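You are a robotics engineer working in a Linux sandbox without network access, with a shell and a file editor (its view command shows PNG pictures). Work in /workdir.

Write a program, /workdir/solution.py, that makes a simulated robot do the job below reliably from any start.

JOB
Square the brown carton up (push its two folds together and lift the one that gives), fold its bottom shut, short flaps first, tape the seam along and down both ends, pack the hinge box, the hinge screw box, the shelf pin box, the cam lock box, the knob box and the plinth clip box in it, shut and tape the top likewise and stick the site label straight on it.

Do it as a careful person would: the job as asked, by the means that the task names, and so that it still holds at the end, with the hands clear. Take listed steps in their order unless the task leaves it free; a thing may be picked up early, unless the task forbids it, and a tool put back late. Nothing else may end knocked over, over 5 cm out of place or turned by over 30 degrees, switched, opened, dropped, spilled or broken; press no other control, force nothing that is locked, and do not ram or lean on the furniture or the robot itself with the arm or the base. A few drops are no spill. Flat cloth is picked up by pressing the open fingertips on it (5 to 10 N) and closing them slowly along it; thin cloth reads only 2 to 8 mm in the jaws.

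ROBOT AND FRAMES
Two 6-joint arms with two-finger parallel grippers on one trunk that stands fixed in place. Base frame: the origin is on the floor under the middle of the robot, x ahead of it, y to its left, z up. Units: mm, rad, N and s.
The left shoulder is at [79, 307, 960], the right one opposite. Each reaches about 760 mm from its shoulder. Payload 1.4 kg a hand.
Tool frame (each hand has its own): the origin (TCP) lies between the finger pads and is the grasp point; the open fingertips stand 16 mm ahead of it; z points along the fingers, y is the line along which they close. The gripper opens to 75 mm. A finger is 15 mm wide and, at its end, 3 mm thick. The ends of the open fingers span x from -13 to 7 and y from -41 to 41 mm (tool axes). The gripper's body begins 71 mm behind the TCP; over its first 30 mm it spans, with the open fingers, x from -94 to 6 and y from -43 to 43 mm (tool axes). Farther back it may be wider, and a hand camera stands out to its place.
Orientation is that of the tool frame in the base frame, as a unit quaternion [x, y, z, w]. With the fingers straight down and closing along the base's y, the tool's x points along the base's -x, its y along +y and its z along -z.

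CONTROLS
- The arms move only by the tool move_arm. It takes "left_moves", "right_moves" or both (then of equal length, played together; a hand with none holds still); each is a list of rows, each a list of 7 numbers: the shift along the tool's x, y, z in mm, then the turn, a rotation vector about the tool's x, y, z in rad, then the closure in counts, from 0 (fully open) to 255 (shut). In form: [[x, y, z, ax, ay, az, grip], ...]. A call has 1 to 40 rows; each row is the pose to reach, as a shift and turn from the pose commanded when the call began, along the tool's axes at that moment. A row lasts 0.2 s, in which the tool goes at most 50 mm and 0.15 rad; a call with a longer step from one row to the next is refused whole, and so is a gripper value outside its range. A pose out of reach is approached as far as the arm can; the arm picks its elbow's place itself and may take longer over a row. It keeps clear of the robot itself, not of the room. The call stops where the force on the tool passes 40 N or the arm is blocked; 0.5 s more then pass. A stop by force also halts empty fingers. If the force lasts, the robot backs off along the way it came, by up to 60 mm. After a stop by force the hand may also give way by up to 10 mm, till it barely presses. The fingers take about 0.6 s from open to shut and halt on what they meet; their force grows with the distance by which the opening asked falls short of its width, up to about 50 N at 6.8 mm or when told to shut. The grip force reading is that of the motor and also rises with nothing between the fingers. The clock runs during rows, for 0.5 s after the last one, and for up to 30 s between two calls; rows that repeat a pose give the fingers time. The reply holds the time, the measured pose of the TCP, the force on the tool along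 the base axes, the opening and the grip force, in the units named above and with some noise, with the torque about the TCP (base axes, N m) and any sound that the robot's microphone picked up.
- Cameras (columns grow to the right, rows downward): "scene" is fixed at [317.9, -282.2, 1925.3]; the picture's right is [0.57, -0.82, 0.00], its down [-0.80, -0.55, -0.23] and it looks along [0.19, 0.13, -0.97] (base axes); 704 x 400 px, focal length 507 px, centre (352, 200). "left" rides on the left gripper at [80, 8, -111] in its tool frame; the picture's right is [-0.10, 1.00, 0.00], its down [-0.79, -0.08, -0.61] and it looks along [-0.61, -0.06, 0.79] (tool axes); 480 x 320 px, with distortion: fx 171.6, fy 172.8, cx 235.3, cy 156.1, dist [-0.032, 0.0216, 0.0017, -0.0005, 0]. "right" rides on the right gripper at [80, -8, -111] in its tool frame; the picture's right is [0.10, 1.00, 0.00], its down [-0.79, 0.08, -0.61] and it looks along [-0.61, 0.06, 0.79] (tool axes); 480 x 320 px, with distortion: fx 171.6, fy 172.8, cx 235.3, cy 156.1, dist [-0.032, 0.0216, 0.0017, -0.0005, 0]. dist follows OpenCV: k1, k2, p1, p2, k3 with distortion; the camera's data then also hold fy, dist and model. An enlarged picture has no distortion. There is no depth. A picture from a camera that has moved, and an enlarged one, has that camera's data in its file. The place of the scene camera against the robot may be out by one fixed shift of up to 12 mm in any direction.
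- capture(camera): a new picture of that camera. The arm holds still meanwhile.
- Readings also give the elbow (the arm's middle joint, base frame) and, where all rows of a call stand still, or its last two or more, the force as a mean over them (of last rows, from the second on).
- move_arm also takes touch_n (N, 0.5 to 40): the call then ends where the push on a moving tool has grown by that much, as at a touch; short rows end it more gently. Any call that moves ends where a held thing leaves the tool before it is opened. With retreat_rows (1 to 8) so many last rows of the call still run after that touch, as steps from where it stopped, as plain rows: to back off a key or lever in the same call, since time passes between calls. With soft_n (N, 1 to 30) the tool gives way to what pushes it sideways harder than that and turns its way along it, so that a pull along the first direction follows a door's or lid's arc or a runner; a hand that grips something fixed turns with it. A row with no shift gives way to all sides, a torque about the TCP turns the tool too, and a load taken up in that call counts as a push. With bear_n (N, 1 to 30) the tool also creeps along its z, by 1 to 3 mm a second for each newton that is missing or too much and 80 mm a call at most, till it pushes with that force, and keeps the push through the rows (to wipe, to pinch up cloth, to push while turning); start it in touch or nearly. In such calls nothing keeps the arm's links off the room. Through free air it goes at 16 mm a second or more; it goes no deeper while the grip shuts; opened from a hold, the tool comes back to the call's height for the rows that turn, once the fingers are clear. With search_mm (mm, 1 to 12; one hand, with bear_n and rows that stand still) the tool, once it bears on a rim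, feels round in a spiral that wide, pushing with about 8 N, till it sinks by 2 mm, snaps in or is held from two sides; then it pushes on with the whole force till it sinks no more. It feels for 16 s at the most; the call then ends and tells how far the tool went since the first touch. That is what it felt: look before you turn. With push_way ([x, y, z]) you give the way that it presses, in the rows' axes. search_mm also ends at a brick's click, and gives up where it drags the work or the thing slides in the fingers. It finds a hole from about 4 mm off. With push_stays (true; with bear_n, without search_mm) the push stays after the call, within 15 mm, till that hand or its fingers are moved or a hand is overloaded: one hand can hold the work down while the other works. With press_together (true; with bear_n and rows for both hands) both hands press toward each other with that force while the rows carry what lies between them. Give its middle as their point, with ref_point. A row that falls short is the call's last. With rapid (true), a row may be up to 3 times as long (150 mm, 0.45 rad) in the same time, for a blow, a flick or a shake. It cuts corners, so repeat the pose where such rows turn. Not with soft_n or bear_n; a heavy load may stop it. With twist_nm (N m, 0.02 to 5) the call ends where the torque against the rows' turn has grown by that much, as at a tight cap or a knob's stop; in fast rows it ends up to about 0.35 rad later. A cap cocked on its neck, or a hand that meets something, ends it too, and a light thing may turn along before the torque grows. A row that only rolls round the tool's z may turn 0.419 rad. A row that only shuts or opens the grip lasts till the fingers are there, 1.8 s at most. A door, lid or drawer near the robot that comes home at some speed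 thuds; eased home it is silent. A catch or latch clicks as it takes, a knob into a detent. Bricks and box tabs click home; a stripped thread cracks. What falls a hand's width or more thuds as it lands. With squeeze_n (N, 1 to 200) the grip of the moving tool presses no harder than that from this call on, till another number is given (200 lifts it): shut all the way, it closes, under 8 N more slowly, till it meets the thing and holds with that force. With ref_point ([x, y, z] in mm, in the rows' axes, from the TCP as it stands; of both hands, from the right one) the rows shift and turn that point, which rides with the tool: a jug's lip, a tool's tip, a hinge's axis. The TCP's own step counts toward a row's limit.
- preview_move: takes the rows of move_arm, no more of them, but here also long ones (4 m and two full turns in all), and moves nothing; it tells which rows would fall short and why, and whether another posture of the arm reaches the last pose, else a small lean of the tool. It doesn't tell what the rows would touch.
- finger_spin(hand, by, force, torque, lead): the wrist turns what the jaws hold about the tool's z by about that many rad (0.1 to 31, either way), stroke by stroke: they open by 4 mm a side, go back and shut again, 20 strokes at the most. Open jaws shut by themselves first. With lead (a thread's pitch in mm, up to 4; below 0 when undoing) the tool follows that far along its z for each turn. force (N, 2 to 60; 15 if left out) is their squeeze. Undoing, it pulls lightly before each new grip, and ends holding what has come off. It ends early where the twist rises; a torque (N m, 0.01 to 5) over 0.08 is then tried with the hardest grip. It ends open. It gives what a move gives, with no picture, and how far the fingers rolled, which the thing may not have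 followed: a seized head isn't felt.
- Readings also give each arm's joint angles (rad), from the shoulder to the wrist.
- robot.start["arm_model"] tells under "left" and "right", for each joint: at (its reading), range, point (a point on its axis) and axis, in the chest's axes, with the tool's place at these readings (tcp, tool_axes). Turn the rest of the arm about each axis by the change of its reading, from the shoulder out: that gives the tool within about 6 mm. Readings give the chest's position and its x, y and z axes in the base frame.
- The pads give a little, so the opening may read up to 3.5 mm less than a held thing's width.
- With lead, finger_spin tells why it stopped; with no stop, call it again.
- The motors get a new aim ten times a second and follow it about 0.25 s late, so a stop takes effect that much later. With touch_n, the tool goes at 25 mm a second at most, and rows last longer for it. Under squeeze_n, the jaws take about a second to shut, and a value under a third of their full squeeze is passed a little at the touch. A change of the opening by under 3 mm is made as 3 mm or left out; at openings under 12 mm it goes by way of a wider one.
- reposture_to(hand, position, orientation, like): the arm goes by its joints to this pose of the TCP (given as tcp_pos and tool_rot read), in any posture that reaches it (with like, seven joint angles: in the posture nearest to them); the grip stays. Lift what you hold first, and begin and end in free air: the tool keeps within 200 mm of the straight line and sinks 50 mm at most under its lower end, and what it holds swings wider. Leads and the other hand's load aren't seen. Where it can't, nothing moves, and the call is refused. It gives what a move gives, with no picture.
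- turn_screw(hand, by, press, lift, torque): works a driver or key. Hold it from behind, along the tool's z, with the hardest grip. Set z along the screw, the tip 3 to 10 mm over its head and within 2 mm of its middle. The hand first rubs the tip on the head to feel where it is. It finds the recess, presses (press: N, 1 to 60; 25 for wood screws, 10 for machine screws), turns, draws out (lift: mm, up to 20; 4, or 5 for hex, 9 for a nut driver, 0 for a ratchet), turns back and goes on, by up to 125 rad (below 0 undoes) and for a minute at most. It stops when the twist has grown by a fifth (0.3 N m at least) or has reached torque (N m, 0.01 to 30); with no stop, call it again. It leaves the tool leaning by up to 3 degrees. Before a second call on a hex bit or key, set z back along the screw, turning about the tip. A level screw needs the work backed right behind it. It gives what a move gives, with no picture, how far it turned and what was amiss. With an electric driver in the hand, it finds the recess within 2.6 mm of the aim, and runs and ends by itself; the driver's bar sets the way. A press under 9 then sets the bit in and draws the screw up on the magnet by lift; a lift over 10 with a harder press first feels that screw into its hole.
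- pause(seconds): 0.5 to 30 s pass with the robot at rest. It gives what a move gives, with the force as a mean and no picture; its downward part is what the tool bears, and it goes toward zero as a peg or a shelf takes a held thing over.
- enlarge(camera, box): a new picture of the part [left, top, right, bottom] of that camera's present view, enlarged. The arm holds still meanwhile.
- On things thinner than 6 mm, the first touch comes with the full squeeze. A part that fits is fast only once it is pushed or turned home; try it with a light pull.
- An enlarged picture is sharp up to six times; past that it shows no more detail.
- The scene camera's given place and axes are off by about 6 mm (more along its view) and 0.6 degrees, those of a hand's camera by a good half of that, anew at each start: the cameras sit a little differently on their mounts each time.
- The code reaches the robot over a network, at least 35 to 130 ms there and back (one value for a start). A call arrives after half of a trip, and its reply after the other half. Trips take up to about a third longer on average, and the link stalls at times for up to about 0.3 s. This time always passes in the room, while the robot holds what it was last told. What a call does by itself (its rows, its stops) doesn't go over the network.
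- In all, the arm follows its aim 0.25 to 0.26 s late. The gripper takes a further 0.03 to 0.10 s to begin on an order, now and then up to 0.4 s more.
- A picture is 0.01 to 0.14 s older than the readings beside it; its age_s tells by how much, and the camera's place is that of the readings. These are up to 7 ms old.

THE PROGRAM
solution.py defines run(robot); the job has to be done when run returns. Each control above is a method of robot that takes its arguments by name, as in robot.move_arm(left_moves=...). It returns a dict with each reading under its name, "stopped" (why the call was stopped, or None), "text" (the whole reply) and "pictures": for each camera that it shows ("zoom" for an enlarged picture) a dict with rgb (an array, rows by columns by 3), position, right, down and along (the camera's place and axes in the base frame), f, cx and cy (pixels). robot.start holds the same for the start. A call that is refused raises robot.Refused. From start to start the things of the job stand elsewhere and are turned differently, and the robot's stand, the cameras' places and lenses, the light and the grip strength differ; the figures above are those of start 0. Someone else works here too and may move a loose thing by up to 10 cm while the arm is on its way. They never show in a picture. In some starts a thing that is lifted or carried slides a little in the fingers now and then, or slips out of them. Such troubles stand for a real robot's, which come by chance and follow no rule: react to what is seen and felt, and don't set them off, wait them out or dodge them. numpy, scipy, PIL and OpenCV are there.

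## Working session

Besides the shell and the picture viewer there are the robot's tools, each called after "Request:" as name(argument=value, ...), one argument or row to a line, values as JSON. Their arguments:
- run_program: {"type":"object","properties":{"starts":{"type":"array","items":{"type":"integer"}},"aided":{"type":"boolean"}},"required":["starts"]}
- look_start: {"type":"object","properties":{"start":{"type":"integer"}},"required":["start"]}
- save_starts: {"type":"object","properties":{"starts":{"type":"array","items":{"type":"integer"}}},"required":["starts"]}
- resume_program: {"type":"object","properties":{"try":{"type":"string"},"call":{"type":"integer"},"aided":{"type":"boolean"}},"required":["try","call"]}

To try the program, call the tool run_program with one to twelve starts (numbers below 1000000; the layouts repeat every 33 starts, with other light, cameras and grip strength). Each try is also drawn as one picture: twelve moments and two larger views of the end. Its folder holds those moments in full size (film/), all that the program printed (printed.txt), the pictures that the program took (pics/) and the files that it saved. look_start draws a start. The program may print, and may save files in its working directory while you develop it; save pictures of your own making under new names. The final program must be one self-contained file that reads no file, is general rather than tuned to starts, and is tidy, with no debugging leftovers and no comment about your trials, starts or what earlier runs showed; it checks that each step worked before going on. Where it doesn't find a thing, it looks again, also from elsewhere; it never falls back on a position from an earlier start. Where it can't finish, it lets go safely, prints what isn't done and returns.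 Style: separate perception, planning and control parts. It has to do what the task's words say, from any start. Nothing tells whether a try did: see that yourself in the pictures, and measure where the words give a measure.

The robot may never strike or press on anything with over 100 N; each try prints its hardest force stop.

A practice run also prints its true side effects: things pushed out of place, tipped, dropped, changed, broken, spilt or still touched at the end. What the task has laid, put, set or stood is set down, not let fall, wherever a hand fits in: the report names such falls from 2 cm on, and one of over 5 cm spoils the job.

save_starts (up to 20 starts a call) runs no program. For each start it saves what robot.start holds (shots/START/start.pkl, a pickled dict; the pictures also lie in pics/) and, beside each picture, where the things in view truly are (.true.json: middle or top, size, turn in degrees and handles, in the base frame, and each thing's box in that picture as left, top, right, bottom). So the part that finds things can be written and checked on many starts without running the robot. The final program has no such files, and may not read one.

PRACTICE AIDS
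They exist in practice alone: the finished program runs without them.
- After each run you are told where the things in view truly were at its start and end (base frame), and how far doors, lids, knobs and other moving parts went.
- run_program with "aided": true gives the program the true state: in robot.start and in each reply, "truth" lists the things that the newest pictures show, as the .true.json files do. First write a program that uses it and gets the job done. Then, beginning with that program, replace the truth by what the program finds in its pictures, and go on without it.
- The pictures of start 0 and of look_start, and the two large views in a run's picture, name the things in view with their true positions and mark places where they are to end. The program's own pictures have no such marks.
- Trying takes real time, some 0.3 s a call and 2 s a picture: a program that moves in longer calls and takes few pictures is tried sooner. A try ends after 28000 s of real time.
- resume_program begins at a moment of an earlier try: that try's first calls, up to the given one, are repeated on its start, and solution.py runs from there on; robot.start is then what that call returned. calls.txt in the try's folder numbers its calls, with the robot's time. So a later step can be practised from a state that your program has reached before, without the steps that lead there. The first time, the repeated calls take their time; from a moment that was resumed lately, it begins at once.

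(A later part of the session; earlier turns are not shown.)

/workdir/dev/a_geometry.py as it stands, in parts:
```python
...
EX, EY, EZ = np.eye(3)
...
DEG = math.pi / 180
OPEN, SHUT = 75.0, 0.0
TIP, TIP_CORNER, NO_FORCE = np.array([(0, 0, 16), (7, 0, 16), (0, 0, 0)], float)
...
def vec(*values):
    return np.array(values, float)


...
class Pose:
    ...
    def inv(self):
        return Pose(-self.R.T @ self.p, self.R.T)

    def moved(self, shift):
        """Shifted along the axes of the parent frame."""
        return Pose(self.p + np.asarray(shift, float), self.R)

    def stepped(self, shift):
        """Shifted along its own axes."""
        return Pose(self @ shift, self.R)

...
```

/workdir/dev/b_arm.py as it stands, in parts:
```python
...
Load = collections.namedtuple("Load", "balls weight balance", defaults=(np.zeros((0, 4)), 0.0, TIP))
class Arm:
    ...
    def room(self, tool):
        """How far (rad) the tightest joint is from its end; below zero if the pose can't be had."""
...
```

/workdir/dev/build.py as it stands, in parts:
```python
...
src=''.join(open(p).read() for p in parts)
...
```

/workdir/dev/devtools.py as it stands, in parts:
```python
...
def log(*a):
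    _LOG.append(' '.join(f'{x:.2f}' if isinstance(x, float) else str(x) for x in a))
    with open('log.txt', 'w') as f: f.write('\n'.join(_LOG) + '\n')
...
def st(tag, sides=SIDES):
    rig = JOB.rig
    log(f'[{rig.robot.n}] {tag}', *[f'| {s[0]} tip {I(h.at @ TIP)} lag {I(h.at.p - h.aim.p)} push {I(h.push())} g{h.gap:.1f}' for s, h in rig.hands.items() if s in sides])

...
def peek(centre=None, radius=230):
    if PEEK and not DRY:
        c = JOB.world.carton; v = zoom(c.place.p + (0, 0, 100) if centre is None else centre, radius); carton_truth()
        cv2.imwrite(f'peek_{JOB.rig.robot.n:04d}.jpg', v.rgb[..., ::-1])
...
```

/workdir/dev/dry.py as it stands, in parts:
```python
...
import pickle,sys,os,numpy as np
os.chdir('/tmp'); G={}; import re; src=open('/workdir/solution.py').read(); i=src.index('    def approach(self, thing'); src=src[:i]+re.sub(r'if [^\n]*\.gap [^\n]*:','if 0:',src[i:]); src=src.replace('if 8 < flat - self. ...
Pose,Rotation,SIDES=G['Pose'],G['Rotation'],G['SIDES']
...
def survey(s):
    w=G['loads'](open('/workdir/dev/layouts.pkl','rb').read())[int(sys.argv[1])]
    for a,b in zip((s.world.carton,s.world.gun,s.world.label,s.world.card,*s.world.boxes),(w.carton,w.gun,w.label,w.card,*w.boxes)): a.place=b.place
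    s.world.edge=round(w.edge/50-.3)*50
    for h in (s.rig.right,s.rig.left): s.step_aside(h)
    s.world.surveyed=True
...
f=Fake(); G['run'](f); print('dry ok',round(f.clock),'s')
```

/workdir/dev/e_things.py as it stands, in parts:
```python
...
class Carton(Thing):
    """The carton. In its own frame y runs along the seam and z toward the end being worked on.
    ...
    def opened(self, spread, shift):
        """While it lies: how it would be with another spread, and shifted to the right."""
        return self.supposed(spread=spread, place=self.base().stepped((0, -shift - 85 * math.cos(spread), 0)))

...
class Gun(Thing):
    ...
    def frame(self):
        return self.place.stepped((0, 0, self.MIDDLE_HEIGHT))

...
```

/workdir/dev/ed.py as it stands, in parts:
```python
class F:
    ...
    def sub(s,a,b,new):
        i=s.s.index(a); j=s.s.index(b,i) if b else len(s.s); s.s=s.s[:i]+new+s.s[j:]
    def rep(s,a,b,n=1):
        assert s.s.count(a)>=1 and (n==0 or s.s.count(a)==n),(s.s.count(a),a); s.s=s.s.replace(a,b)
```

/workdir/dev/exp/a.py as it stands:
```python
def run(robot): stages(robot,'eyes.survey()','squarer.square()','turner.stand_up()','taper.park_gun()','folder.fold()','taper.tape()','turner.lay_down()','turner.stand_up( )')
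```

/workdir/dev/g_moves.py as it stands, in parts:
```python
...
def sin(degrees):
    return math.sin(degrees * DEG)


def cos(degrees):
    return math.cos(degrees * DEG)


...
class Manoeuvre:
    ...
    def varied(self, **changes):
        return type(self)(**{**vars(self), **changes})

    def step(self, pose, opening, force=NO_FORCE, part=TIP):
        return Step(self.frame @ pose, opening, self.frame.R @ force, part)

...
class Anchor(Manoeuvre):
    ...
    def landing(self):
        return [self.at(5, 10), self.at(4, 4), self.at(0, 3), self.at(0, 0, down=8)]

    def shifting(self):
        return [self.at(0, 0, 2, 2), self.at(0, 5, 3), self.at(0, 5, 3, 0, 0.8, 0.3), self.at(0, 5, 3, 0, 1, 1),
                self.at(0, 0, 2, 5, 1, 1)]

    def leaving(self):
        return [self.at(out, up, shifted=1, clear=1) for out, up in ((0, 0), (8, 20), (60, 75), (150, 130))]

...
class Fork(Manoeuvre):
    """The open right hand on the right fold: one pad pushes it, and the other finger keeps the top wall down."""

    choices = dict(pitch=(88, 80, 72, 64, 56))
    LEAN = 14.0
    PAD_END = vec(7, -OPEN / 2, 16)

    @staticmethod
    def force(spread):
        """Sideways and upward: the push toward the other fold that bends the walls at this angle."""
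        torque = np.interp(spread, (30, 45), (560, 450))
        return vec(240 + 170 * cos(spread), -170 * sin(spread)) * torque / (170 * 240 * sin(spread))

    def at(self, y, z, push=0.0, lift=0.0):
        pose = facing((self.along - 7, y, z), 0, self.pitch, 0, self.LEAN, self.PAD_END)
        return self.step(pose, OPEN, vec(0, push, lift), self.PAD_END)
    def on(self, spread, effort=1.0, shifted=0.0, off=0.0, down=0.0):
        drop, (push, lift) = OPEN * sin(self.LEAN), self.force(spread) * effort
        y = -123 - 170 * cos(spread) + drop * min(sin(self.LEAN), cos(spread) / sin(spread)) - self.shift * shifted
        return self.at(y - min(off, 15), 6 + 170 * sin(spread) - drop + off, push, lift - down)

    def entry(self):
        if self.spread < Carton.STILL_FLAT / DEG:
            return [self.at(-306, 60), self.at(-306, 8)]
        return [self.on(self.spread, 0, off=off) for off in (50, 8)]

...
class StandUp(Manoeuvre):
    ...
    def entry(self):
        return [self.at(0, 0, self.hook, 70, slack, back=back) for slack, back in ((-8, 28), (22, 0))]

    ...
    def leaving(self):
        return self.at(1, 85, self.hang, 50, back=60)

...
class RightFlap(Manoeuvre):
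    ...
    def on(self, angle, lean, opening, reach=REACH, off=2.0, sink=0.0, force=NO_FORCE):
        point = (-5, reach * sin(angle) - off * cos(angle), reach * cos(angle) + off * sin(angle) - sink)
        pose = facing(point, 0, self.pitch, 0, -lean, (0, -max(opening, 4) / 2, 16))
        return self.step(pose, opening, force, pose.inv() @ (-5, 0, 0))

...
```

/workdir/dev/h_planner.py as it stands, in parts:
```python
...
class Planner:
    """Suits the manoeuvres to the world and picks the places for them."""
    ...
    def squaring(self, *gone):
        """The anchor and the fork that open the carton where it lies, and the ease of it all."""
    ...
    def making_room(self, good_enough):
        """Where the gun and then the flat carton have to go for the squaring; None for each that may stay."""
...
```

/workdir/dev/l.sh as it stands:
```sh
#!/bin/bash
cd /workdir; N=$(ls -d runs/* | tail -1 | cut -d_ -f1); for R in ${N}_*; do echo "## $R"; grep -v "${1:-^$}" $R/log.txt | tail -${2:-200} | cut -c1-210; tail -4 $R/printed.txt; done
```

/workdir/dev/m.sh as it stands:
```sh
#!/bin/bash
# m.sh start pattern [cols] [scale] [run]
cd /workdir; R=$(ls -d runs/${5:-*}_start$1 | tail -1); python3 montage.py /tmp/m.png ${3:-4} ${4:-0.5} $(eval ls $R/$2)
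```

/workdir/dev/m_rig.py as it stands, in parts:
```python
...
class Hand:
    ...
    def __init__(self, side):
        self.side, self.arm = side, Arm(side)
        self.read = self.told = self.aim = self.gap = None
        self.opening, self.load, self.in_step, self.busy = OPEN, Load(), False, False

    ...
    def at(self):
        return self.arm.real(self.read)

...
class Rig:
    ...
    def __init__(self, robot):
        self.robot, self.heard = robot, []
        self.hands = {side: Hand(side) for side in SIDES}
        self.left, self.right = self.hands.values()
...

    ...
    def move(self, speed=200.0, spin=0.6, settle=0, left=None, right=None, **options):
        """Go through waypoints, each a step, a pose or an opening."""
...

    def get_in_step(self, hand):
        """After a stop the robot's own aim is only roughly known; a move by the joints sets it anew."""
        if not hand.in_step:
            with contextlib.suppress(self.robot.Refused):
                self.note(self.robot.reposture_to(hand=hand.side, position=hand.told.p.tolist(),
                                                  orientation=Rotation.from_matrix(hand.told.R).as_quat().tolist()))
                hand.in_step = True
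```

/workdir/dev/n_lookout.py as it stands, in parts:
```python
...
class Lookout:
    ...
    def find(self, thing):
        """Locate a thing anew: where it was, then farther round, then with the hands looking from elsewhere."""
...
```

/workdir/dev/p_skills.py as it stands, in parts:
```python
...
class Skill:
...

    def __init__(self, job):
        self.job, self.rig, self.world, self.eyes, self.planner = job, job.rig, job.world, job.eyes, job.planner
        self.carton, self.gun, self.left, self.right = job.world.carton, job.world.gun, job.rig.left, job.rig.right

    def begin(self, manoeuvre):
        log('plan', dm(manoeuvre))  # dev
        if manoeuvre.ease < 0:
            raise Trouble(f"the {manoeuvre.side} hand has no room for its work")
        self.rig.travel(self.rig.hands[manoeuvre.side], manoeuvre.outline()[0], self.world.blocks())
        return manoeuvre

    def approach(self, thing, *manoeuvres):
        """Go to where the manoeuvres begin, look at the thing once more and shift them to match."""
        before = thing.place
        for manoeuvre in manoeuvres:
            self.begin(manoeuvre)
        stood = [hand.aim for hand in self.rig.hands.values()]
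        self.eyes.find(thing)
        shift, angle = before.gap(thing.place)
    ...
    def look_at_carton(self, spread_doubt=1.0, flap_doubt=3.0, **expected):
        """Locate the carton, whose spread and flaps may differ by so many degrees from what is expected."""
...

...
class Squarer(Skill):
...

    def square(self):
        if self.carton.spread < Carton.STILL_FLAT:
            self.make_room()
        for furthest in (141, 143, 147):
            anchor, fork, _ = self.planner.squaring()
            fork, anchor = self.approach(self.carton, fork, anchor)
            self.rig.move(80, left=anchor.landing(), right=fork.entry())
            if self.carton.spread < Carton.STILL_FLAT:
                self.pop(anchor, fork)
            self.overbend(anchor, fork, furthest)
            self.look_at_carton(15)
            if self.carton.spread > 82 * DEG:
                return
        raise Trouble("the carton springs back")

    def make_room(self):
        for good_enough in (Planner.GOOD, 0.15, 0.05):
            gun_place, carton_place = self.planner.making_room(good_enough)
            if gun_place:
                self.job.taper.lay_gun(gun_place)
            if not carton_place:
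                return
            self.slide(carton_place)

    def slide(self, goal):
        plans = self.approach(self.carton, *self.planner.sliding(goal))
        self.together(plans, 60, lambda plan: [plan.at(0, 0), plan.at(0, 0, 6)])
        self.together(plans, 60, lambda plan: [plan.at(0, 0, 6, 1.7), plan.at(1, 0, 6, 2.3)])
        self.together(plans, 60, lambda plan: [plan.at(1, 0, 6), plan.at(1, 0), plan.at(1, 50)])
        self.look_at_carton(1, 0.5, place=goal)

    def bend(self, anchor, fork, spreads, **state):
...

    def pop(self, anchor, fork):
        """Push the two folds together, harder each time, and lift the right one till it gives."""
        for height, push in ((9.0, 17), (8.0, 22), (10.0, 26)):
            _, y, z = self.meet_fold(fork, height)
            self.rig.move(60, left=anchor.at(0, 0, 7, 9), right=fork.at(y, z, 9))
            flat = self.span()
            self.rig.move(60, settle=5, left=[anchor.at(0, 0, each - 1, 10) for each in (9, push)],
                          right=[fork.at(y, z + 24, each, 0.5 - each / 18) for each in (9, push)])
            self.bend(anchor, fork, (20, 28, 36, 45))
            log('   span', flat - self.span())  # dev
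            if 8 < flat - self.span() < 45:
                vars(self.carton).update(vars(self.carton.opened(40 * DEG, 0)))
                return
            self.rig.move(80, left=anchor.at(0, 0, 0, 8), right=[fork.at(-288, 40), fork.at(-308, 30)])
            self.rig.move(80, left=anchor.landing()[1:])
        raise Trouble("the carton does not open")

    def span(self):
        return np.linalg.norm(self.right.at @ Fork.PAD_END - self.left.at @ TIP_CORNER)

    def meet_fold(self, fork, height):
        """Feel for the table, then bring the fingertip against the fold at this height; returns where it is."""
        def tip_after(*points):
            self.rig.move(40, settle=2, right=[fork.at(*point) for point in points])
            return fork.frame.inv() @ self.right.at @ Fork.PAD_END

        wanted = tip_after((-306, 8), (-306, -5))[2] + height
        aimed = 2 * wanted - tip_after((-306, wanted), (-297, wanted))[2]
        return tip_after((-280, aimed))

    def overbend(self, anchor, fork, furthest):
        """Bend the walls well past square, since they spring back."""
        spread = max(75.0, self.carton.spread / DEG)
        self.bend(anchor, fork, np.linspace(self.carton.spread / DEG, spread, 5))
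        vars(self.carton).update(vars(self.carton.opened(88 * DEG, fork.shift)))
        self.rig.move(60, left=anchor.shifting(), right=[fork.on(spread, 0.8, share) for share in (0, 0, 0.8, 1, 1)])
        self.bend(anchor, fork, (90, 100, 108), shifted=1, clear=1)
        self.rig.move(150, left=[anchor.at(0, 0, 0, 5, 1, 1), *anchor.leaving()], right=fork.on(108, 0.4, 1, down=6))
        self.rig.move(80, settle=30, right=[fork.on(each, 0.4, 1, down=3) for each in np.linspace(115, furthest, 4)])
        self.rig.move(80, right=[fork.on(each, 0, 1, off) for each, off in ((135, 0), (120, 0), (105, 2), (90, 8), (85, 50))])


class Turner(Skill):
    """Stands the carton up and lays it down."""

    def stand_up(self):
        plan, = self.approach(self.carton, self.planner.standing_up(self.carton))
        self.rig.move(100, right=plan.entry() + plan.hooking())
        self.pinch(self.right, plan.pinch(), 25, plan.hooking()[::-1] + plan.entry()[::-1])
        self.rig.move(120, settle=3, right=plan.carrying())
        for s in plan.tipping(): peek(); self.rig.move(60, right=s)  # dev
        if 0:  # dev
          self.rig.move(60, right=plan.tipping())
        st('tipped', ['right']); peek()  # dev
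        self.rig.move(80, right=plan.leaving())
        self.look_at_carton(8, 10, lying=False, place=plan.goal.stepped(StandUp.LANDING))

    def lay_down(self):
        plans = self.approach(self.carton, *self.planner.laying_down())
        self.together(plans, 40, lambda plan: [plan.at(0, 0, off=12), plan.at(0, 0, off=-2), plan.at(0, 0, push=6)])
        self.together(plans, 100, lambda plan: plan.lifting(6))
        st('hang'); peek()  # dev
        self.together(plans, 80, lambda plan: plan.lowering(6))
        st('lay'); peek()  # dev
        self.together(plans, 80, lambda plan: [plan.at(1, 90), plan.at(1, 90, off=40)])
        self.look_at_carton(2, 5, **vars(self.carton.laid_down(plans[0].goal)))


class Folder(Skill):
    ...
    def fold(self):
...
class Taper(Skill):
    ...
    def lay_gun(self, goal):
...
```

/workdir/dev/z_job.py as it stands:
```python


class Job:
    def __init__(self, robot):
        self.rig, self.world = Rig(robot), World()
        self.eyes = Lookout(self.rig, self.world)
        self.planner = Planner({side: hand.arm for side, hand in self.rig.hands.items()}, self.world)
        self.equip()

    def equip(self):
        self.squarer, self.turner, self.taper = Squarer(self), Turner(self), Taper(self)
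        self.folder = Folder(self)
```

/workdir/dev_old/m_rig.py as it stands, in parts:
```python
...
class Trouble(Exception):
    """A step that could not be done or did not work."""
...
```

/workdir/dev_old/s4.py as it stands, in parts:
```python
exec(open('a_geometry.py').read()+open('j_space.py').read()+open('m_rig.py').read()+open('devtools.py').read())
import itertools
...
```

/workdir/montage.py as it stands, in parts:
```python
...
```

Request:
run_program(
  starts=[7,3],
  aided=true,
)

```text
start 7: the program ran to its end; ended at 146 s after 80 calls; force stops 1, the hardest at 40 N; side effects: site carton right is still touched; site carton back is still touched; picture: runs/058_start7/film.png
truly, at the start (base frame, mm): brown carton middle [411.0, -120.0, 742.0], turned -90.0 degrees; hinge box middle [405.0, 319.0, 758.0], turned -64.0 degrees; brown carton inside top [366.0, -120.0, 828.0], turned -90.0 degrees; hinge screw box middle [342.0, 158.0, 756.0], turned 165.0 degrees; shelf pin box middle [289.0, 64.0, 754.0], turned 177.0 degrees; cam lock box middle [524.0, 317.0, 757.0], turned -144.0 degrees; knob box middle [295.0, 280.0, 759.0], turned 122.0 degrees; plinth clip box middle [437.0, 108.0, 757.0], turned -72.0 degrees; site label middle [580.0, 127.0, 815.0], turned -111.0 degrees; brown carton left bottom flap middle [321.0, -84.0, 749.0], turned to 0.0 degrees (shut 90.0, open 0.0); brown carton front bottom flap middle [317.0, -119.0, 742.0], turned to 0.0 degrees (shut 90.0, open 0.0); brown carton left wall middle [411.0, -85.0, 749.0], turned to 2.0 degrees (shut 90.0, open 0.0); brown carton back bottom flap middle [316.0, -289.0, 752.0], turned to 0.0 degrees (shut 90.0, open 0.0); brown carton left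 top flap middle [501.0, -86.0, 749.0], turned to 0.0 degrees (shut 90.0, open 0.0); brown carton front top flap middle [505.0, -121.0, 742.0], turned to 0.0 degrees (shut 90.0, open 0.0); brown carton back wall middle [410.0, -290.0, 752.0], turned to 178.0 degrees (shut 90.0, open 0.0)
truly, at the end (base frame, mm): brown carton middle [418.0, -156.0, 742.0], turned -90.0 degrees; hinge box middle [405.0, 319.0, 758.0], turned -64.0 degrees; brown carton inside top [374.0, -156.0, 828.0], turned -90.0 degrees; hinge screw box middle [342.0, 158.0, 756.0], turned 165.0 degrees; shelf pin box middle [289.0, 64.0, 754.0], turned 177.0 degrees; cam lock box middle [524.0, 317.0, 757.0], turned -144.0 degrees; knob box middle [295.0, 280.0, 759.0], turned 122.0 degrees; plinth clip box middle [437.0, 108.0, 757.0], turned -72.0 degrees; site label middle [580.0, 127.0, 815.0], turned -111.0 degrees; brown carton back wall middle [419.0, -38.0, 868.0], turned to 46.2 degrees (shut 90.0, open 0.0); brown carton left wall middle [420.0, 24.0, 804.0], turned to 133.8 degrees (shut 90.0, open 0.0); brown carton right wall middle [418.0, -218.0, 806.0], turned to 133.8 degrees (shut 90.0, open 0.0); brown carton back top flap middle [513.0, -39.0, 868.0], turned to 0.0 degrees (shut 90.0, open 0.0); brown carton back bottom flap middle [325.0, -37.0, 868.0], turned to 0.0 degrees (shut 90.0, open 0.0); brown carton left bottom flap middle [330.0, 25.0, 804.0], turned to -0.0 degrees (shut 90.0, open 0.0); brown carton left top flap middle [510.0, 24.0, 804.0], turned to -0.0 degrees (shut 90.0, open 0.0)
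truly, parts that move: brown carton left bottom flap turns from 90 (shut) to 0 (open) degrees: 0 at the start, 0 to 0 on the way, -0 at the end; brown carton front bottom flap turns from 90 (shut) to 0 (open) degrees: 0 at the start, 0 to 0 on the way, 0 at the end; brown carton left wall turns from 90 (shut) to 0 (open) degrees: 2 at the start, 2 to 133.8 on the way, 133.8 at the end; brown carton back bottom flap turns from 90 (shut) to 0 (open) degrees: 0 at the start, 0 to 0 on the way, 0 at the end; brown carton left top flap turns from 90 (shut) to 0 (open) degrees: 0 at the start, 0 to 0 on the way, -0 at the end; brown carton front top flap turns from 90 (shut) to 0 (open) degrees: 0 at the start, 0 to 0.1 on the way, 0.1 at the end; brown carton back wall turns from 90 (shut) to 0 (open) degrees: 178 at the start, 46.2 to 178 on the way, 46.2 at the end; brown carton back top flap turns from 90 (shut) to 0 (open) degrees: 0 at the start, 0 to 0 on the way, 0 at the end

start 3: the program ran to its end; ended at 211 s after 111 calls; force stops 0; side effects: none; picture: runs/058_start3/film.png
truly, at the start (base frame, mm): brown carton middle [518.0, -265.0, 742.0], turned -86.0 degrees; hinge box middle [443.0, 200.0, 758.0], turned -129.0 degrees; brown carton inside top [473.0, -268.0, 828.0], turned -86.0 degrees; hinge screw box middle [398.0, 26.0, 756.0], turned -151.0 degrees; shelf pin box middle [428.0, -93.0, 754.0], turned -96.0 degrees; cam lock box middle [556.0, 168.0, 757.0], turned -64.0 degrees; knob box middle [546.0, 57.0, 759.0], turned -117.0 degrees; plinth clip box middle [525.0, -75.0, 757.0], turned -117.0 degrees; site label middle [726.0, -72.0, 815.0], turned -62.0 degrees; brown carton left bottom flap middle [426.0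, -236.0, 749.0], turned to 0.0 degrees (shut 90.0, open 0.0); brown carton front bottom flap middle [424.0, -271.0, 742.0], turned to 0.0 degrees (shut 90.0, open 0.0); brown carton left wall middle [516.0, -230.0, 749.0], turned to 2.0 degrees (shut 90.0, open 0.0); brown carton back bottom flap middle [436.0, -441.0, 752.0], turned to 0.0 degrees (shut 90.0, open 0.0); brown carton back wall middle [529.0, -434.0, 752.0], turned to 178.0 degrees (shut 90.0, open 0.0); brown carton left top flap middle [605.0, -224.0, 749.0], turned to 0.0 degrees (shut 90.0, open 0.0); brown carton front top flap middle [611.0, -259.0, 742.0], turned to 0.0 degrees (shut 90.0, open 0.0)
truly, at the end (base frame, mm): brown carton middle [513.0, -324.0, 742.0], turned -78.0 degrees; hinge box middle [443.0, 200.0, 758.0], turned -129.0 degrees; brown carton inside top [469.0, -333.0, 828.0], turned -78.0 degrees; hinge screw box middle [398.0, 26.0, 756.0], turned -151.0 degrees; shelf pin box middle [428.0, -93.0, 754.0], turned -96.0 degrees; cam lock box middle [556.0, 168.0, 757.0], turned -64.0 degrees; knob box middle [546.0, 57.0, 759.0], turned -117.0 degrees; plinth clip box middle [525.0, -75.0, 757.0], turned -117.0 degrees; site label middle [726.0, -72.0, 815.0], turned -62.0 degrees; brown carton back bottom flap middle [456.0, -510.0, 752.0], turned to 0.0 degrees (shut 90.0, open 0.0); brown carton back wall middle [548.0, -490.0, 752.0], turned to 178.0 degrees (shut 90.0, open 0.0); brown carton front bottom flap middle [421.0, -344.0, 742.0], turned to 0.0 degrees (shut 90.0, open 0.0); brown carton left bottom flap middle [417.0, -308.0, 749.0], turned to 0.0 degrees (shut 90.0, open 0.0); label feeder middle [749.0, -59.0, 777.0], turned -62.0 degrees; brown carton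 left wall middle [505.0, -290.0, 749.0], turned to 2.0 degrees (shut 90.0, open 0.0); brown carton left top flap middle [593.0, -271.0, 749.0], turned to 0.0 degrees (shut 90.0, open 0.0)
truly, parts that move: brown carton left bottom flap turns from 90 (shut) to 0 (open) degrees: 0 at the start, 0 to 0 on the way, 0 at the end; brown carton front bottom flap turns from 90 (shut) to 0 (open) degrees: 0 at the start, 0 to 0 on the way, 0 at the end; brown carton left wall turns from 90 (shut) to 0 (open) degrees: 2 at the start, 2 to 2 on the way, 2 at the end; brown carton back bottom flap turns from 90 (shut) to 0 (open) degrees: 0 at the start, 0 to 0 on the way, 0 at the end; brown carton back wall turns from 90 (shut) to 0 (open) degrees: 178 at the start, 178 to 178 on the way, 178 at the end; brown carton left top flap turns from 90 (shut) to 0 (open) degrees: 0 at the start, 0 to 0 on the way, 0 at the end; brown carton front top flap turns from 90 (shut) to 0 (open) degrees: 0 at the start, 0 to 0 on the way, 0 at the end; brown carton back top flap turns from 90 (shut) to 0 (open) degrees: 0 at the start, 0 to 0 on the way, 0 at the end
```

```bash
cd /workdir; dev/l.sh '^plan.* 1.00' 150; dev/m.sh 7 'peek_*.jpg' 5 0.45
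```

```text
## runs/058_start3
== checkpoint survey call 63 t110
plan Fork(64) 0.93
plan Anchor(65 22) 0.95
[68]  saw carton by srl [0.69, 0.72, 0.72, 0.72] at 518,-357/3 moved 0,0/0.1 spread 3 flaps 0,0,0,0
   span 61.10
   span 45.49
   span 44.00
[100]  saw carton by srl [0.26, 0.36, 0.36, 0.34] FAILED
[103]  saw carton by srl [0.26, 0.29, 0.33, 0.36] FAILED
[107]  saw carton by srl [0.27, 0.44, 0.44, 0.38] FAILED
[111]  saw carton by srl [0.26, 0.45, 0.39, 0.45] FAILED
TROUBLE the carton is not to be seen
## runs/058_start7
== checkpoint survey call 63 t106
plan Anchor(85 22) 0.86
[68]  saw carton by srl [0.71, 0.9, 0.9, 0.9] at 412,-201/0 moved 0,0/0.0 spread 2 flaps 0,0,0,0
   span 15.83
   !! 80 stopped in row 7 (right hand): the force on the tool passed its limit at 40 N (the readings are from after the stop)
TROUBLE stopped in row 7 (right hand): the force on the tool passed its limit at 40 N (the readings are from after the stop); the commanded pose is now the measured onels: cannot access 'runs/058_start7/peek_*.jpg': No such file or directory
Traceback (most recent call last):
  File "/workdir/montage.py", line 14, in <module>
    mont(sys.argv[4:],int(sys.argv[2]),sys.argv[1],float(sys.argv[3]))
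    ~~~~^^^^^^^^^^^^^^^^^^^^^^^^^^^^^^^^^^^^^^^^^^^^^^^^^^^^^^^^^^^^^^
  File "/workdir/montage.py", line 5, in mont
    h=max(i.shape[0] for i in ims); w=max(i.shape[1] for i in ims)
ValueError: max() iterable argument is empty
```

```bash
cd /workdir; ls runs/058_start3 runs/058_start3/film; sed -n 68,78p runs/058_start3/calls.txt | cut -c1-260
```

```text
runs/058_start3:
calls.txt
cp_survey.pkl
film
film.png
log.txt
pics
printed.txt
saw_0068.jpg
saw_0068.pkl
saw_0100.jpg
saw_0100.pkl
saw_0103.jpg
saw_0103.pkl
saw_0107.jpg
saw_0107.pkl
saw_0111.jpg
saw_0111.pkl
solution.py

runs/058_start3/film:
00_0s.png
01_13s.png
02_32s.png
03_45s.png
04_62s.png
05_75s.png
06_95s.png
07_118s.png
08_143s.png
09_160s.png
10_192s.png
11_211s.png
68 124.3 s enlarge
69 127.8 s move_arm
70 129.4 s move_arm
71 131.1 s move_arm
72 132.7 s move_arm
73 134.6 s move_arm
74 137.9 s move_arm
75 140.4 s move_arm
76 142.8 s move_arm
77 145.6 s move_arm
78 147.7 s move_arm
```

View /workdir/runs/058_start3/film.png

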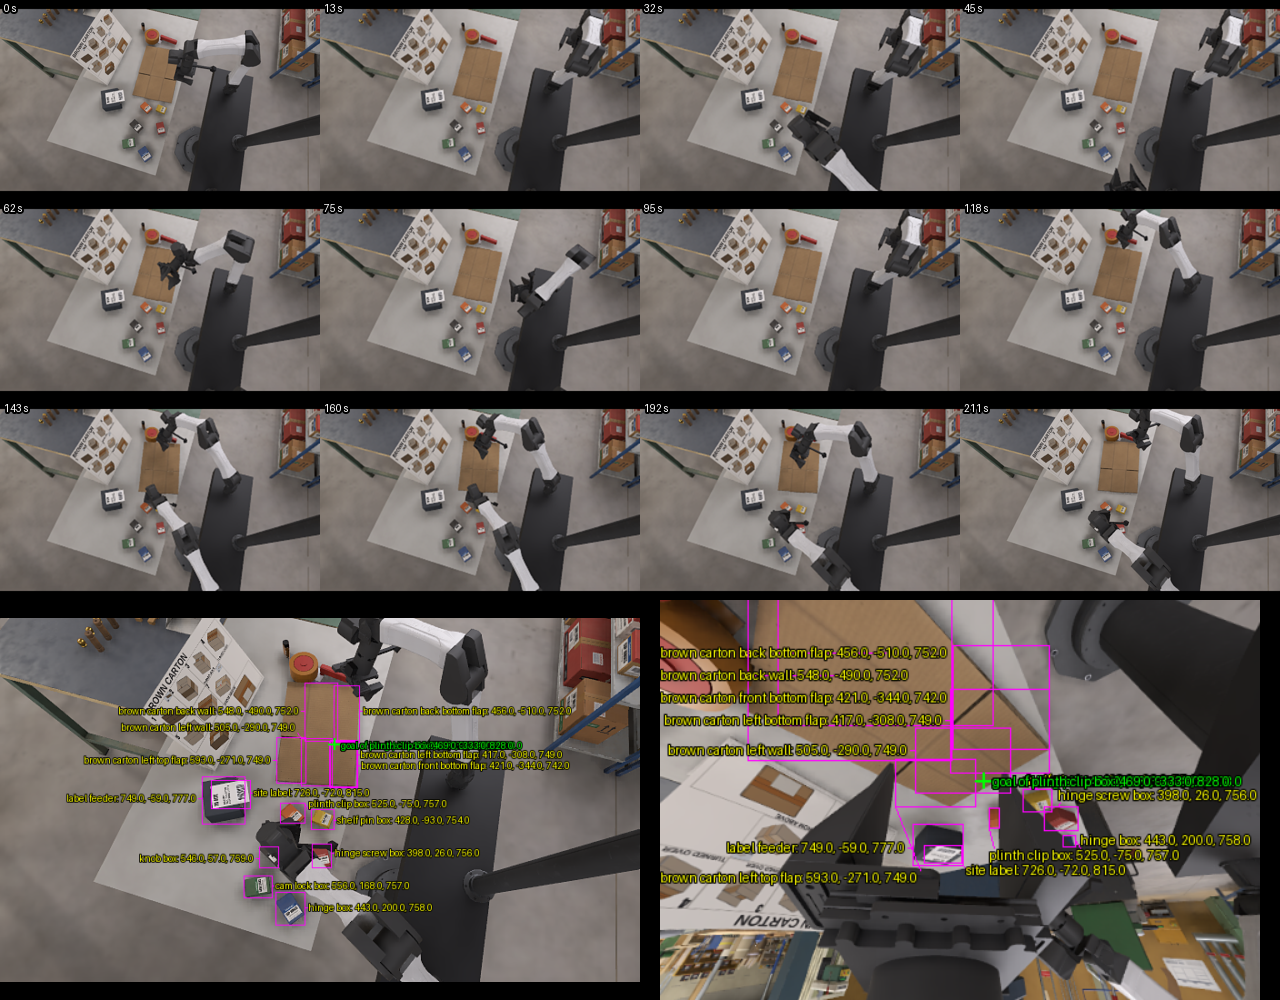

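```bash
cd /workdir/dev; cat > /tmp/e.py <<'EOF'
import sys; sys.path.insert(0,'/workdir/dev')
from ed import F
with F('g_moves.py') as f:
    f.rep('''    PAD_END = vec(7, -OPEN / 2, 16)
''','''    PAD_END = vec(7, -OPEN / 2, 16)
    drop = FULL_DROP = OPEN * sin(LEAN)
''')
    f.sub("        drop, (push, lift) = OPEN","    def entry(self):",'''        push, lift = self.force(spread) * effort
        y = -123 - 170 * cos(spread) + self.drop * min(sin(self.LEAN), cos(spread) / sin(spread)) - self.shift * shifted
        return self.at(y - min(off, 15), 6 + 170 * sin(spread) - self.drop + off, push, lift - down)

    def seated(self, tool, spread):
        """The same manoeuvre for a fingertip that has come to sit this far below the fold."""
        height = (self.frame.inv() @ tool @ self.PAD_END)[2]
        return self.varied(drop=np.clip(6 + 170 * sin(spread) - height, 0, self.FULL_DROP))

''')
with F('p_skills.py') as f:
    f.sub("    def square(self):","    def make_room",'''    def __init__(self, job):
        super().__init__(job)
        self.height, self.push, self.good_enough = 8.5, 18.0, Planner.GOOD

    def square(self):
        while self.carton.spread < Carton.STILL_FLAT and self.make_room():
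            pass
        anchor, fork, _ = self.planner.squaring()
        fork, anchor = self.approach(self.carton, fork, anchor)
        self.rig.move(80, left=anchor.landing(), right=fork.entry())
        if self.carton.spread < Carton.STILL_FLAT:
            self.pop(anchor, fork)
        self.overbend(anchor, fork)
        self.look_at_carton(15)
        if self.carton.spread < 82 * DEG:
            raise Trouble("the carton springs back")

''')
    f.sub("    def make_room(self):","    def slide(",'''    def make_room(self):
        """Move the gun and the flat carton if the hands need it; True if the carton should be judged again."""
        gun_place, carton_place = self.planner.making_room(self.good_enough)
        if gun_place:
            self.job.taper.lay_gun(gun_place)
        if carton_place:
            self.slide(carton_place)
        self.good_enough /= 3
        return carton_place and self.good_enough > 0.04

''')
    f.sub("    def pop(self, anchor, fork):","    def span(self):",'''    def pop(self, anchor, fork):
        """Push the two folds together and lift the right one; what is felt sets the next attempt."""
        _, y, z = self.meet_fold(fork)
        self.rig.move(60, left=anchor.at(0, 0, 7, 9), right=fork.at(y, z, 9))
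        flat = self.span()
        log('   flat', flat, fork.frame.inv() @ self.right.at @ Fork.PAD_END, fork.frame.inv() @ self.left.at @ TIP_CORNER)  # dev
        if flat > 385:
            self.rig.move(60, settle=5, left=[anchor.at(0, 0, push - 1, 10) for push in (9, self.push)],
                          right=[fork.at(y, z + 24, push, 0.5 - push / 18) for push in (9, self.push)])
            log('   lifted', self.span(), fork.frame.inv() @ self.right.at @ Fork.PAD_END, fork.frame.inv() @ self.left.at @ TIP_CORNER); peek()  # dev
        if self.span() < 380:
            self.height -= 1.5
            raise Trouble("a finger slipped over the fold")
        self.bend(anchor, fork, (20, 28, 36, 45))
        log('   span', flat - self.span())  # dev
        if not 7 < flat - self.span() < 32:
            self.height, self.push = self.height + 0.9, min(self.push + 4, 26)
            raise Trouble("the carton did not open")
        vars(self.carton).update(vars(self.carton.opened(40 * DEG, 0)))

''')
    f.rep("def meet_fold(self, fork, height):","def meet_fold(self, fork):")
    f.rep("against the fold at this height;","against the end of the fold;")
    f.sub("        wanted = tip_after(","    def overbend",'''        wanted = tip_after((-306, 8), (-306, -3, 0, -3))[2] + self.height
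        aimed = 2 * wanted - tip_after((-306, wanted), (-297, wanted))[2]
        log('   table', wanted - self.height, 'wanted', wanted, 'aimed', aimed)  # dev
        return tip_after((-280, aimed))

''')
    f.sub("    def overbend","\n\nclass Turner",'''    def overbend(self, anchor, fork):
        """Bend the walls well past square, since they spring back."""
        spread = max(75.0, self.carton.spread / DEG)
        self.bend(anchor, fork, np.linspace(self.carton.spread / DEG, spread, 5))
        fork = fork.seated(self.right.at, spread)
        log('   drop', fork.drop)  # dev
        vars(self.carton).update(vars(self.carton.opened(88 * DEG, fork.shift)))
        self.rig.move(60, left=anchor.shifting(), right=[fork.on(spread, 0.8, share, down=1) for share in (0, 0, 0.8, 1, 1)])
        self.bend(anchor, fork, (90, 100, 108), shifted=1, clear=1)
        fork = fork.seated(self.right.at, 108)
        log('   drop', fork.drop); peek()  # dev
        self.rig.move(150, left=[anchor.at(0, 0, 0, 5, 1, 1), *anchor.leaving()], right=fork.on(108, 0.4, 1, down=6))
        self.rig.move(80, settle=30, right=[fork.on(each, 0.4, 1, down=5) for each in (115, 123, 131, 139)])
        st('over', ['right']); peek()  # dev
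        self.rig.move(80, right=[fork.on(each, 0, 1, off) for each, off in ((135, 0), (120, 0), (105, 2), (90, 8), (85, 50))])
''')
with F('z_job.py') as f:
    f.s+='''
    def persist(self, step, *things, attempts=4):
        """Do a step; after a trouble let go, look at the things again and have another go."""
        for left in reversed(range(attempts)):
            try:
                return step()
            except Trouble as trouble:
                log('TROUBLE', trouble)  # dev
                self.rig.let_go()
                if not left:
                    raise
                print(f"Trying again, since {trouble}.")
                for thing in things:
                    self.eyes.find(thing)

    def square(self):
        self.persist(self.squarer.square, self.world.carton, attempts=7)
'''
with F('m_rig.py') as f:
    f.rep('''    def get_in_step(self, hand):''','''    def let_go(self):
        """Stop pushing, open the fingers that hold something and back off along them."""
        for hand in self.hands.values():
            hand.load, hand.busy = Load(), False
        with contextlib.suppress(Trouble):
            self.move(**{side: hand.at for side, hand in self.hands.items()})
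        for hand in self.hands.values():
            opening = min(hand.gap + 20, OPEN) if hand.gap > hand.opening + 1 else hand.opening
            ways = [hand.at.stepped((0, 0, -back)).moved(EZ * up) for back, up in ((55, 15), (55, 0), (25, 0), (0, 25), (0, 0))]
            with contextlib.suppress(Trouble):
                way = next((way for way in ways if hand.arm.room(way) > 0.02), hand.at)
                self.move(100, **{hand.side: [opening, opening, way]})

    def get_in_step(self, hand):''')
with F('dry.py') as f: f.rep("src=src.replace('if 8 < flat - self.span() < 45','if 1')","src=src.replace('if not 7 < flat - self.span() < 32','if 0').replace('if self.span() < 380','if 0')")
EOF
python3 /tmp/e.py; sed -i "s/'squarer.square()'/'square()'/" exp/a.py; python3 build.py exp/a.py; export OMP_NUM_THREADS=1; for s in 3 7; do (time timeout 500 python3 dry.py $s) 2>&1 | grep -v '^$\|user\|sys\| 1.00' | tr '\n' ';' & done; wait
```

```text
plan Anchor(85 22) 0.86;plan Straddle(59) 0.92;dry ok 281 s;real	0m10.498s;plan Anchor(65 22) 0.95;plan StandUp(30 65 90) 0.97;plan GunCarry(55) 0.86;plan Straddle(59) 0.45;dry ok 276 s;real	0m11.227s;
```

Request:
run_program(
  starts=[7,3,0],
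  aided=true,
)

```text
start 7: the program ran to its end; ended at 246 s after 147 calls; force stops 0; side effects: none; picture: runs/059_start7/film.png
truly, at the start (base frame, mm): brown carton middle [411.0, -120.0, 742.0], turned -90.0 degrees; hinge box middle [405.0, 319.0, 758.0], turned -64.0 degrees; brown carton inside top [366.0, -120.0, 828.0], turned -90.0 degrees; hinge screw box middle [342.0, 158.0, 756.0], turned 165.0 degrees; shelf pin box middle [289.0, 64.0, 754.0], turned 177.0 degrees; cam lock box middle [524.0, 317.0, 757.0], turned -144.0 degrees; knob box middle [295.0, 280.0, 759.0], turned 122.0 degrees; plinth clip box middle [437.0, 108.0, 757.0], turned -72.0 degrees; site label middle [580.0, 127.0, 815.0], turned -111.0 degrees; brown carton left bottom flap middle [321.0, -84.0, 749.0], turned to 0.0 degrees (shut 90.0, open 0.0); brown carton front bottom flap middle [317.0, -119.0, 742.0], turned to 0.0 degrees (shut 90.0, open 0.0); brown carton left wall middle [411.0, -85.0, 749.0], turned to 2.0 degrees (shut 90.0, open 0.0); brown carton back bottom flap middle [316.0, -289.0, 752.0], turned to 0.0 degrees (shut 90.0, open 0.0); brown carton left top flap middle [501.0, -86.0, 749.0], turned to 0.0 degrees (shut 90.0, open 0.0); brown carton front top flap middle [505.0, -121.0, 742.0], turned to 0.0 degrees (shut 90.0, open 0.0); brown carton back wall middle [410.0, -290.0, 752.0], turned to 178.0 degrees (shut 90.0, open 0.0)
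truly, at the end (base frame, mm): brown carton middle [394.0, -299.0, 876.0], turned -75.0 degrees; hinge box middle [405.0, 319.0, 758.0], turned -64.0 degrees; brown carton inside top [478.0, -276.0, 921.0], turned -75.0 degrees; hinge screw box middle [342.0, 158.0, 756.0], turned 165.0 degrees; shelf pin box middle [289.0, 64.0, 754.0], turned 177.0 degrees; cam lock box middle [524.0, 317.0, 757.0], turned -144.0 degrees; knob box middle [295.0, 280.0, 759.0], turned 122.0 degrees; plinth clip box middle [437.0, 108.0, 757.0], turned -72.0 degrees; site label middle [580.0, 127.0, 815.0], turned -111.0 degrees; brown carton left bottom flap middle [448.0, -165.0, 966.0], turned to 1.3 degrees (shut 90.0, open 0.0); brown carton left wall middle [448.0, -164.0, 876.0], turned to 85.6 degrees (shut 90.0, open 0.0); brown carton front bottom flap middle [395.0, -298.0, 970.0], turned to 1.2 degrees (shut 90.0, open 0.0); brown carton back bottom flap middle [566.0, -265.0, 970.0], turned to -1.4 degrees (shut 90.0, open 0.0); brown carton back wall middle [565.0, -265.0, 876.0], turned to 94.4 degrees (shut 90.0, open 0.0); brown carton left top flap middle [448.0, -164.0, 787.0], turned to -0.0 degrees (shut 90.0, open 0.0); brown carton right bottom flap middle [508.0, -379.0, 961.0], turned to 28.8 degrees (shut 90.0, open 0.0)
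truly, parts that move: brown carton left bottom flap turns from 90 (shut) to 0 (open) degrees: 0 at the start, 0 to 1.6 on the way, 1.3 at the end; brown carton front bottom flap turns from 90 (shut) to 0 (open) degrees: 0 at the start, 0 to 1.2 on the way, 1.2 at the end; brown carton left wall turns from 90 (shut) to 0 (open) degrees: 2 at the start, 2 to 135 on the way, 85.6 at the end; brown carton back bottom flap turns from 90 (shut) to 0 (open) degrees: 0 at the start, -3.7 to 0.3 on the way, -1.4 at the end; brown carton left top flap turns from 90 (shut) to 0 (open) degrees: 0 at the start, 0 to 0 on the way, -0 at the end; brown carton front top flap turns from 90 (shut) to 0 (open) degrees: 0 at the start, -2.3 to 1.5 on the way, -0.6 at the end; brown carton back wall turns from 90 (shut) to 0 (open) degrees: 178 at the start, 45 to 178 on the way, 94.4 at the end; brown carton back top flap turns from 90 (shut) to 0 (open) degrees: 0 at the start, 0 to 0 on the way, 0 at the end

start 3: the program ran to its end; ended at 228 s after 129 calls; force stops 0; side effects: site carton left is still touched; site carton right bottom is still touched; picture: runs/059_start3/film.png
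truly, at the start (base frame, mm): brown carton middle [518.0, -265.0, 742.0], turned -86.0 degrees; hinge box middle [443.0, 200.0, 758.0], turned -129.0 degrees; brown carton inside top [473.0, -268.0, 828.0], turned -86.0 degrees; hinge screw box middle [398.0, 26.0, 756.0], turned -151.0 degrees; shelf pin box middle [428.0, -93.0, 754.0], turned -96.0 degrees; cam lock box middle [556.0, 168.0, 757.0], turned -64.0 degrees; knob box middle [546.0, 57.0, 759.0], turned -117.0 degrees; plinth clip box middle [525.0, -75.0, 757.0], turned -117.0 degrees; site label middle [726.0, -72.0, 815.0], turned -62.0 degrees; brown carton left bottom flap middle [426.0, -236.0, 749.0], turned to 0.0 degrees (shut 90.0, open 0.0); brown carton front bottom flap middle [424.0, -271.0, 742.0], turned to 0.0 degrees (shut 90.0, open 0.0); brown carton left wall middle [516.0, -230.0, 749.0], turned to 2.0 degrees (shut 90.0, open 0.0); brown carton back bottom flap middle [436.0, -441.0, 752.0], turned to 0.0 degrees (shut 90.0, open 0.0); brown carton back wall middle [529.0, -434.0, 752.0], turned to 178.0 degrees (shut 90.0, open 0.0); brown carton left top flap middle [605.0, -224.0, 749.0], turned to 0.0 degrees (shut 90.0, open 0.0); brown carton front top flap middle [611.0, -259.0, 742.0], turned to 0.0 degrees (shut 90.0, open 0.0)
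truly, at the end (base frame, mm): brown carton middle [415.0, -309.0, 876.0], turned -68.0 degrees; hinge box middle [443.0, 200.0, 758.0], turned -129.0 degrees; brown carton inside top [495.0, -276.0, 921.0], turned -68.0 degrees; hinge screw box middle [398.0, 26.0, 756.0], turned -151.0 degrees; shelf pin box middle [428.0, -93.0, 754.0], turned -96.0 degrees; cam lock box middle [556.0, 168.0, 757.0], turned -64.0 degrees; knob box middle [546.0, 57.0, 759.0], turned -117.0 degrees; plinth clip box middle [525.0, -75.0, 757.0], turned -117.0 degrees; site label middle [726.0, -72.0, 815.0], turned -62.0 degrees; brown carton right bottom flap middle [534.0, -365.0, 952.0], turned to 48.1 degrees (shut 90.0, open 0.0); brown carton left wall middle [451.0, -170.0, 876.0], turned to 85.2 degrees (shut 90.0, open 0.0); brown carton left bottom flap middle [451.0, -170.0, 966.0], turned to 0.0 degrees (shut 90.0, open 0.0); brown carton right wall middle [544.0, -395.0, 876.0], turned to 85.2 degrees (shut 90.0, open 0.0); brown carton back bottom flap middle [582.0, -255.0, 970.0], turned to -2.2 degrees (shut 90.0, open 0.0); brown carton front bottom flap middle [415.0, -309.0, 970.0], turned to 0.5 degrees (shut 90.0, open 0.0); brown carton left top flap middle [451.0, -170.0, 786.0], turned to -0.0 degrees (shut 90.0, open 0.0)
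truly, parts that move: brown carton left bottom flap turns from 90 (shut) to 0 (open) degrees: 0 at the start, 0 to 0 on the way, 0 at the end; brown carton front bottom flap turns from 90 (shut) to 0 (open) degrees: 0 at the start, 0 to 0.5 on the way, 0.5 at the end; brown carton left wall turns from 90 (shut) to 0 (open) degrees: 2 at the start, 2 to 135 on the way, 85.2 at the end; brown carton back bottom flap turns from 90 (shut) to 0 (open) degrees: 0 at the start, -2.2 to 1 on the way, -2.2 at the end; brown carton back wall turns from 90 (shut) to 0 (open) degrees: 178 at the start, 45 to 178 on the way, 94.8 at the end; brown carton left top flap turns from 90 (shut) to 0 (open) degrees: 0 at the start, 0 to 0 on the way, -0 at the end; brown carton front top flap turns from 90 (shut) to 0 (open) degrees: 0 at the start, -0.9 to 1.9 on the way, -0.9 at the end; brown carton back top flap turns from 90 (shut) to 0 (open) degrees: 0 at the start, 0 to 0 on the way, 0 at the end

start 0: the program ran to its end; ended at 216 s after 128 calls; force stops 0; side effects: site carton left is still touched; site carton right bottom is still touched; picture: runs/059_start0/film.png
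truly, at the start (base frame, mm): hinge box middle [407.0, 112.0, 758.0], turned -112.0 degrees; brown carton inside top [500.0, -270.0, 828.0], turned -90.0 degrees; hinge screw box middle [386.0, -28.0, 756.0], turned 164.0 degrees; shelf pin box middle [461.0, -96.0, 754.0], turned -159.0 degrees; cam lock box middle [628.0, 78.0, 757.0], turned -86.0 degrees; knob box middle [531.0, 67.0, 759.0], turned -2.0 degrees; plinth clip box middle [542.0, -88.0, 757.0], turned -89.0 degrees; site label middle [665.0, -25.0, 815.0], turned -90.0 degrees; brown carton left bottom flap middle [455.0, -235.0, 749.0], turned to 0.0 degrees (shut 90.0, open 0.0); brown carton front bottom flap middle [451.0, -270.0, 742.0], turned to 0.0 degrees (shut 90.0, open 0.0); brown carton left wall middle [545.0, -235.0, 749.0], turned to 2.0 degrees (shut 90.0, open 0.0); brown carton back bottom flap middle [451.0, -440.0, 752.0], turned to 0.0 degrees (shut 90.0, open 0.0); brown carton back wall middle [545.0, -440.0, 752.0], turned to 178.0 degrees (shut 90.0, open 0.0); brown carton left top flap middle [635.0, -235.0, 749.0], turned to 0.0 degrees (shut 90.0, open 0.0); brown carton front top flap middle [639.0, -270.0, 742.0], turned to 0.0 degrees (shut 90.0, open 0.0)
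truly, at the end (base frame, mm): brown carton middle [411.0, -316.0, 876.0], turned -68.0 degrees; hinge box middle [407.0, 112.0, 758.0], turned -112.0 degrees; brown carton inside top [491.0, -283.0, 921.0], turned -68.0 degrees; hinge screw box middle [386.0, -28.0, 756.0], turned 164.0 degrees; shelf pin box middle [460.0, -93.0, 754.0], turned -158.0 degrees; cam lock box middle [628.0, 78.0, 757.0], turned -86.0 degrees; knob box middle [531.0, 67.0, 759.0], turned -2.0 degrees; plinth clip box middle [593.0, -50.0, 757.0], turned -88.0 degrees; site label middle [665.0, -25.0, 815.0], turned -90.0 degrees; brown carton right bottom flap middle [528.0, -369.0, 951.0], turned to 50.6 degrees (shut 90.0, open 0.0); brown carton left wall middle [447.0, -174.0, 876.0], turned to 86.6 degrees (shut 90.0, open 0.0); brown carton left bottom flap middle [447.0, -174.0, 966.0], turned to -0.0 degrees (shut 90.0, open 0.0); brown carton back bottom flap middle [576.0, -259.0, 970.0], turned to -0.7 degrees (shut 90.0, open 0.0); brown carton front bottom flap middle [411.0, -315.0, 970.0], turned to 0.4 degrees (shut 90.0, open 0.0); brown carton left top flap middle [447.0, -174.0, 786.0], turned to 0.0 degrees (shut 90.0, open 0.0); brown carton back wall middle [575.0, -259.0, 876.0], turned to 93.4 degrees (shut 90.0, open 0.0)
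truly, parts that move: brown carton left bottom flap turns from 90 (shut) to 0 (open) degrees: 0 at the start, 0 to 0 on the way, -0 at the end; brown carton front bottom flap turns from 90 (shut) to 0 (open) degrees: 0 at the start, 0 to 0.4 on the way, 0.4 at the end; brown carton left wall turns from 90 (shut) to 0 (open) degrees: 2 at the start, 2 to 135 on the way, 86.6 at the end; brown carton back bottom flap turns from 90 (shut) to 0 (open) degrees: 0 at the start, -1.4 to 0.3 on the way, -0.7 at the end; brown carton back wall turns from 90 (shut) to 0 (open) degrees: 178 at the start, 45 to 178 on the way, 93.4 at the end; brown carton left top flap turns from 90 (shut) to 0 (open) degrees: 0 at the start, 0 to 0 on the way, 0 at the end; brown carton front top flap turns from 90 (shut) to 0 (open) degrees: 0 at the start, -1 to 2.1 on the way, -1 at the end; brown carton back top flap turns from 90 (shut) to 0 (open) degrees: 0 at the start, 0 to 0.2 on the way, 0.2 at the end
```

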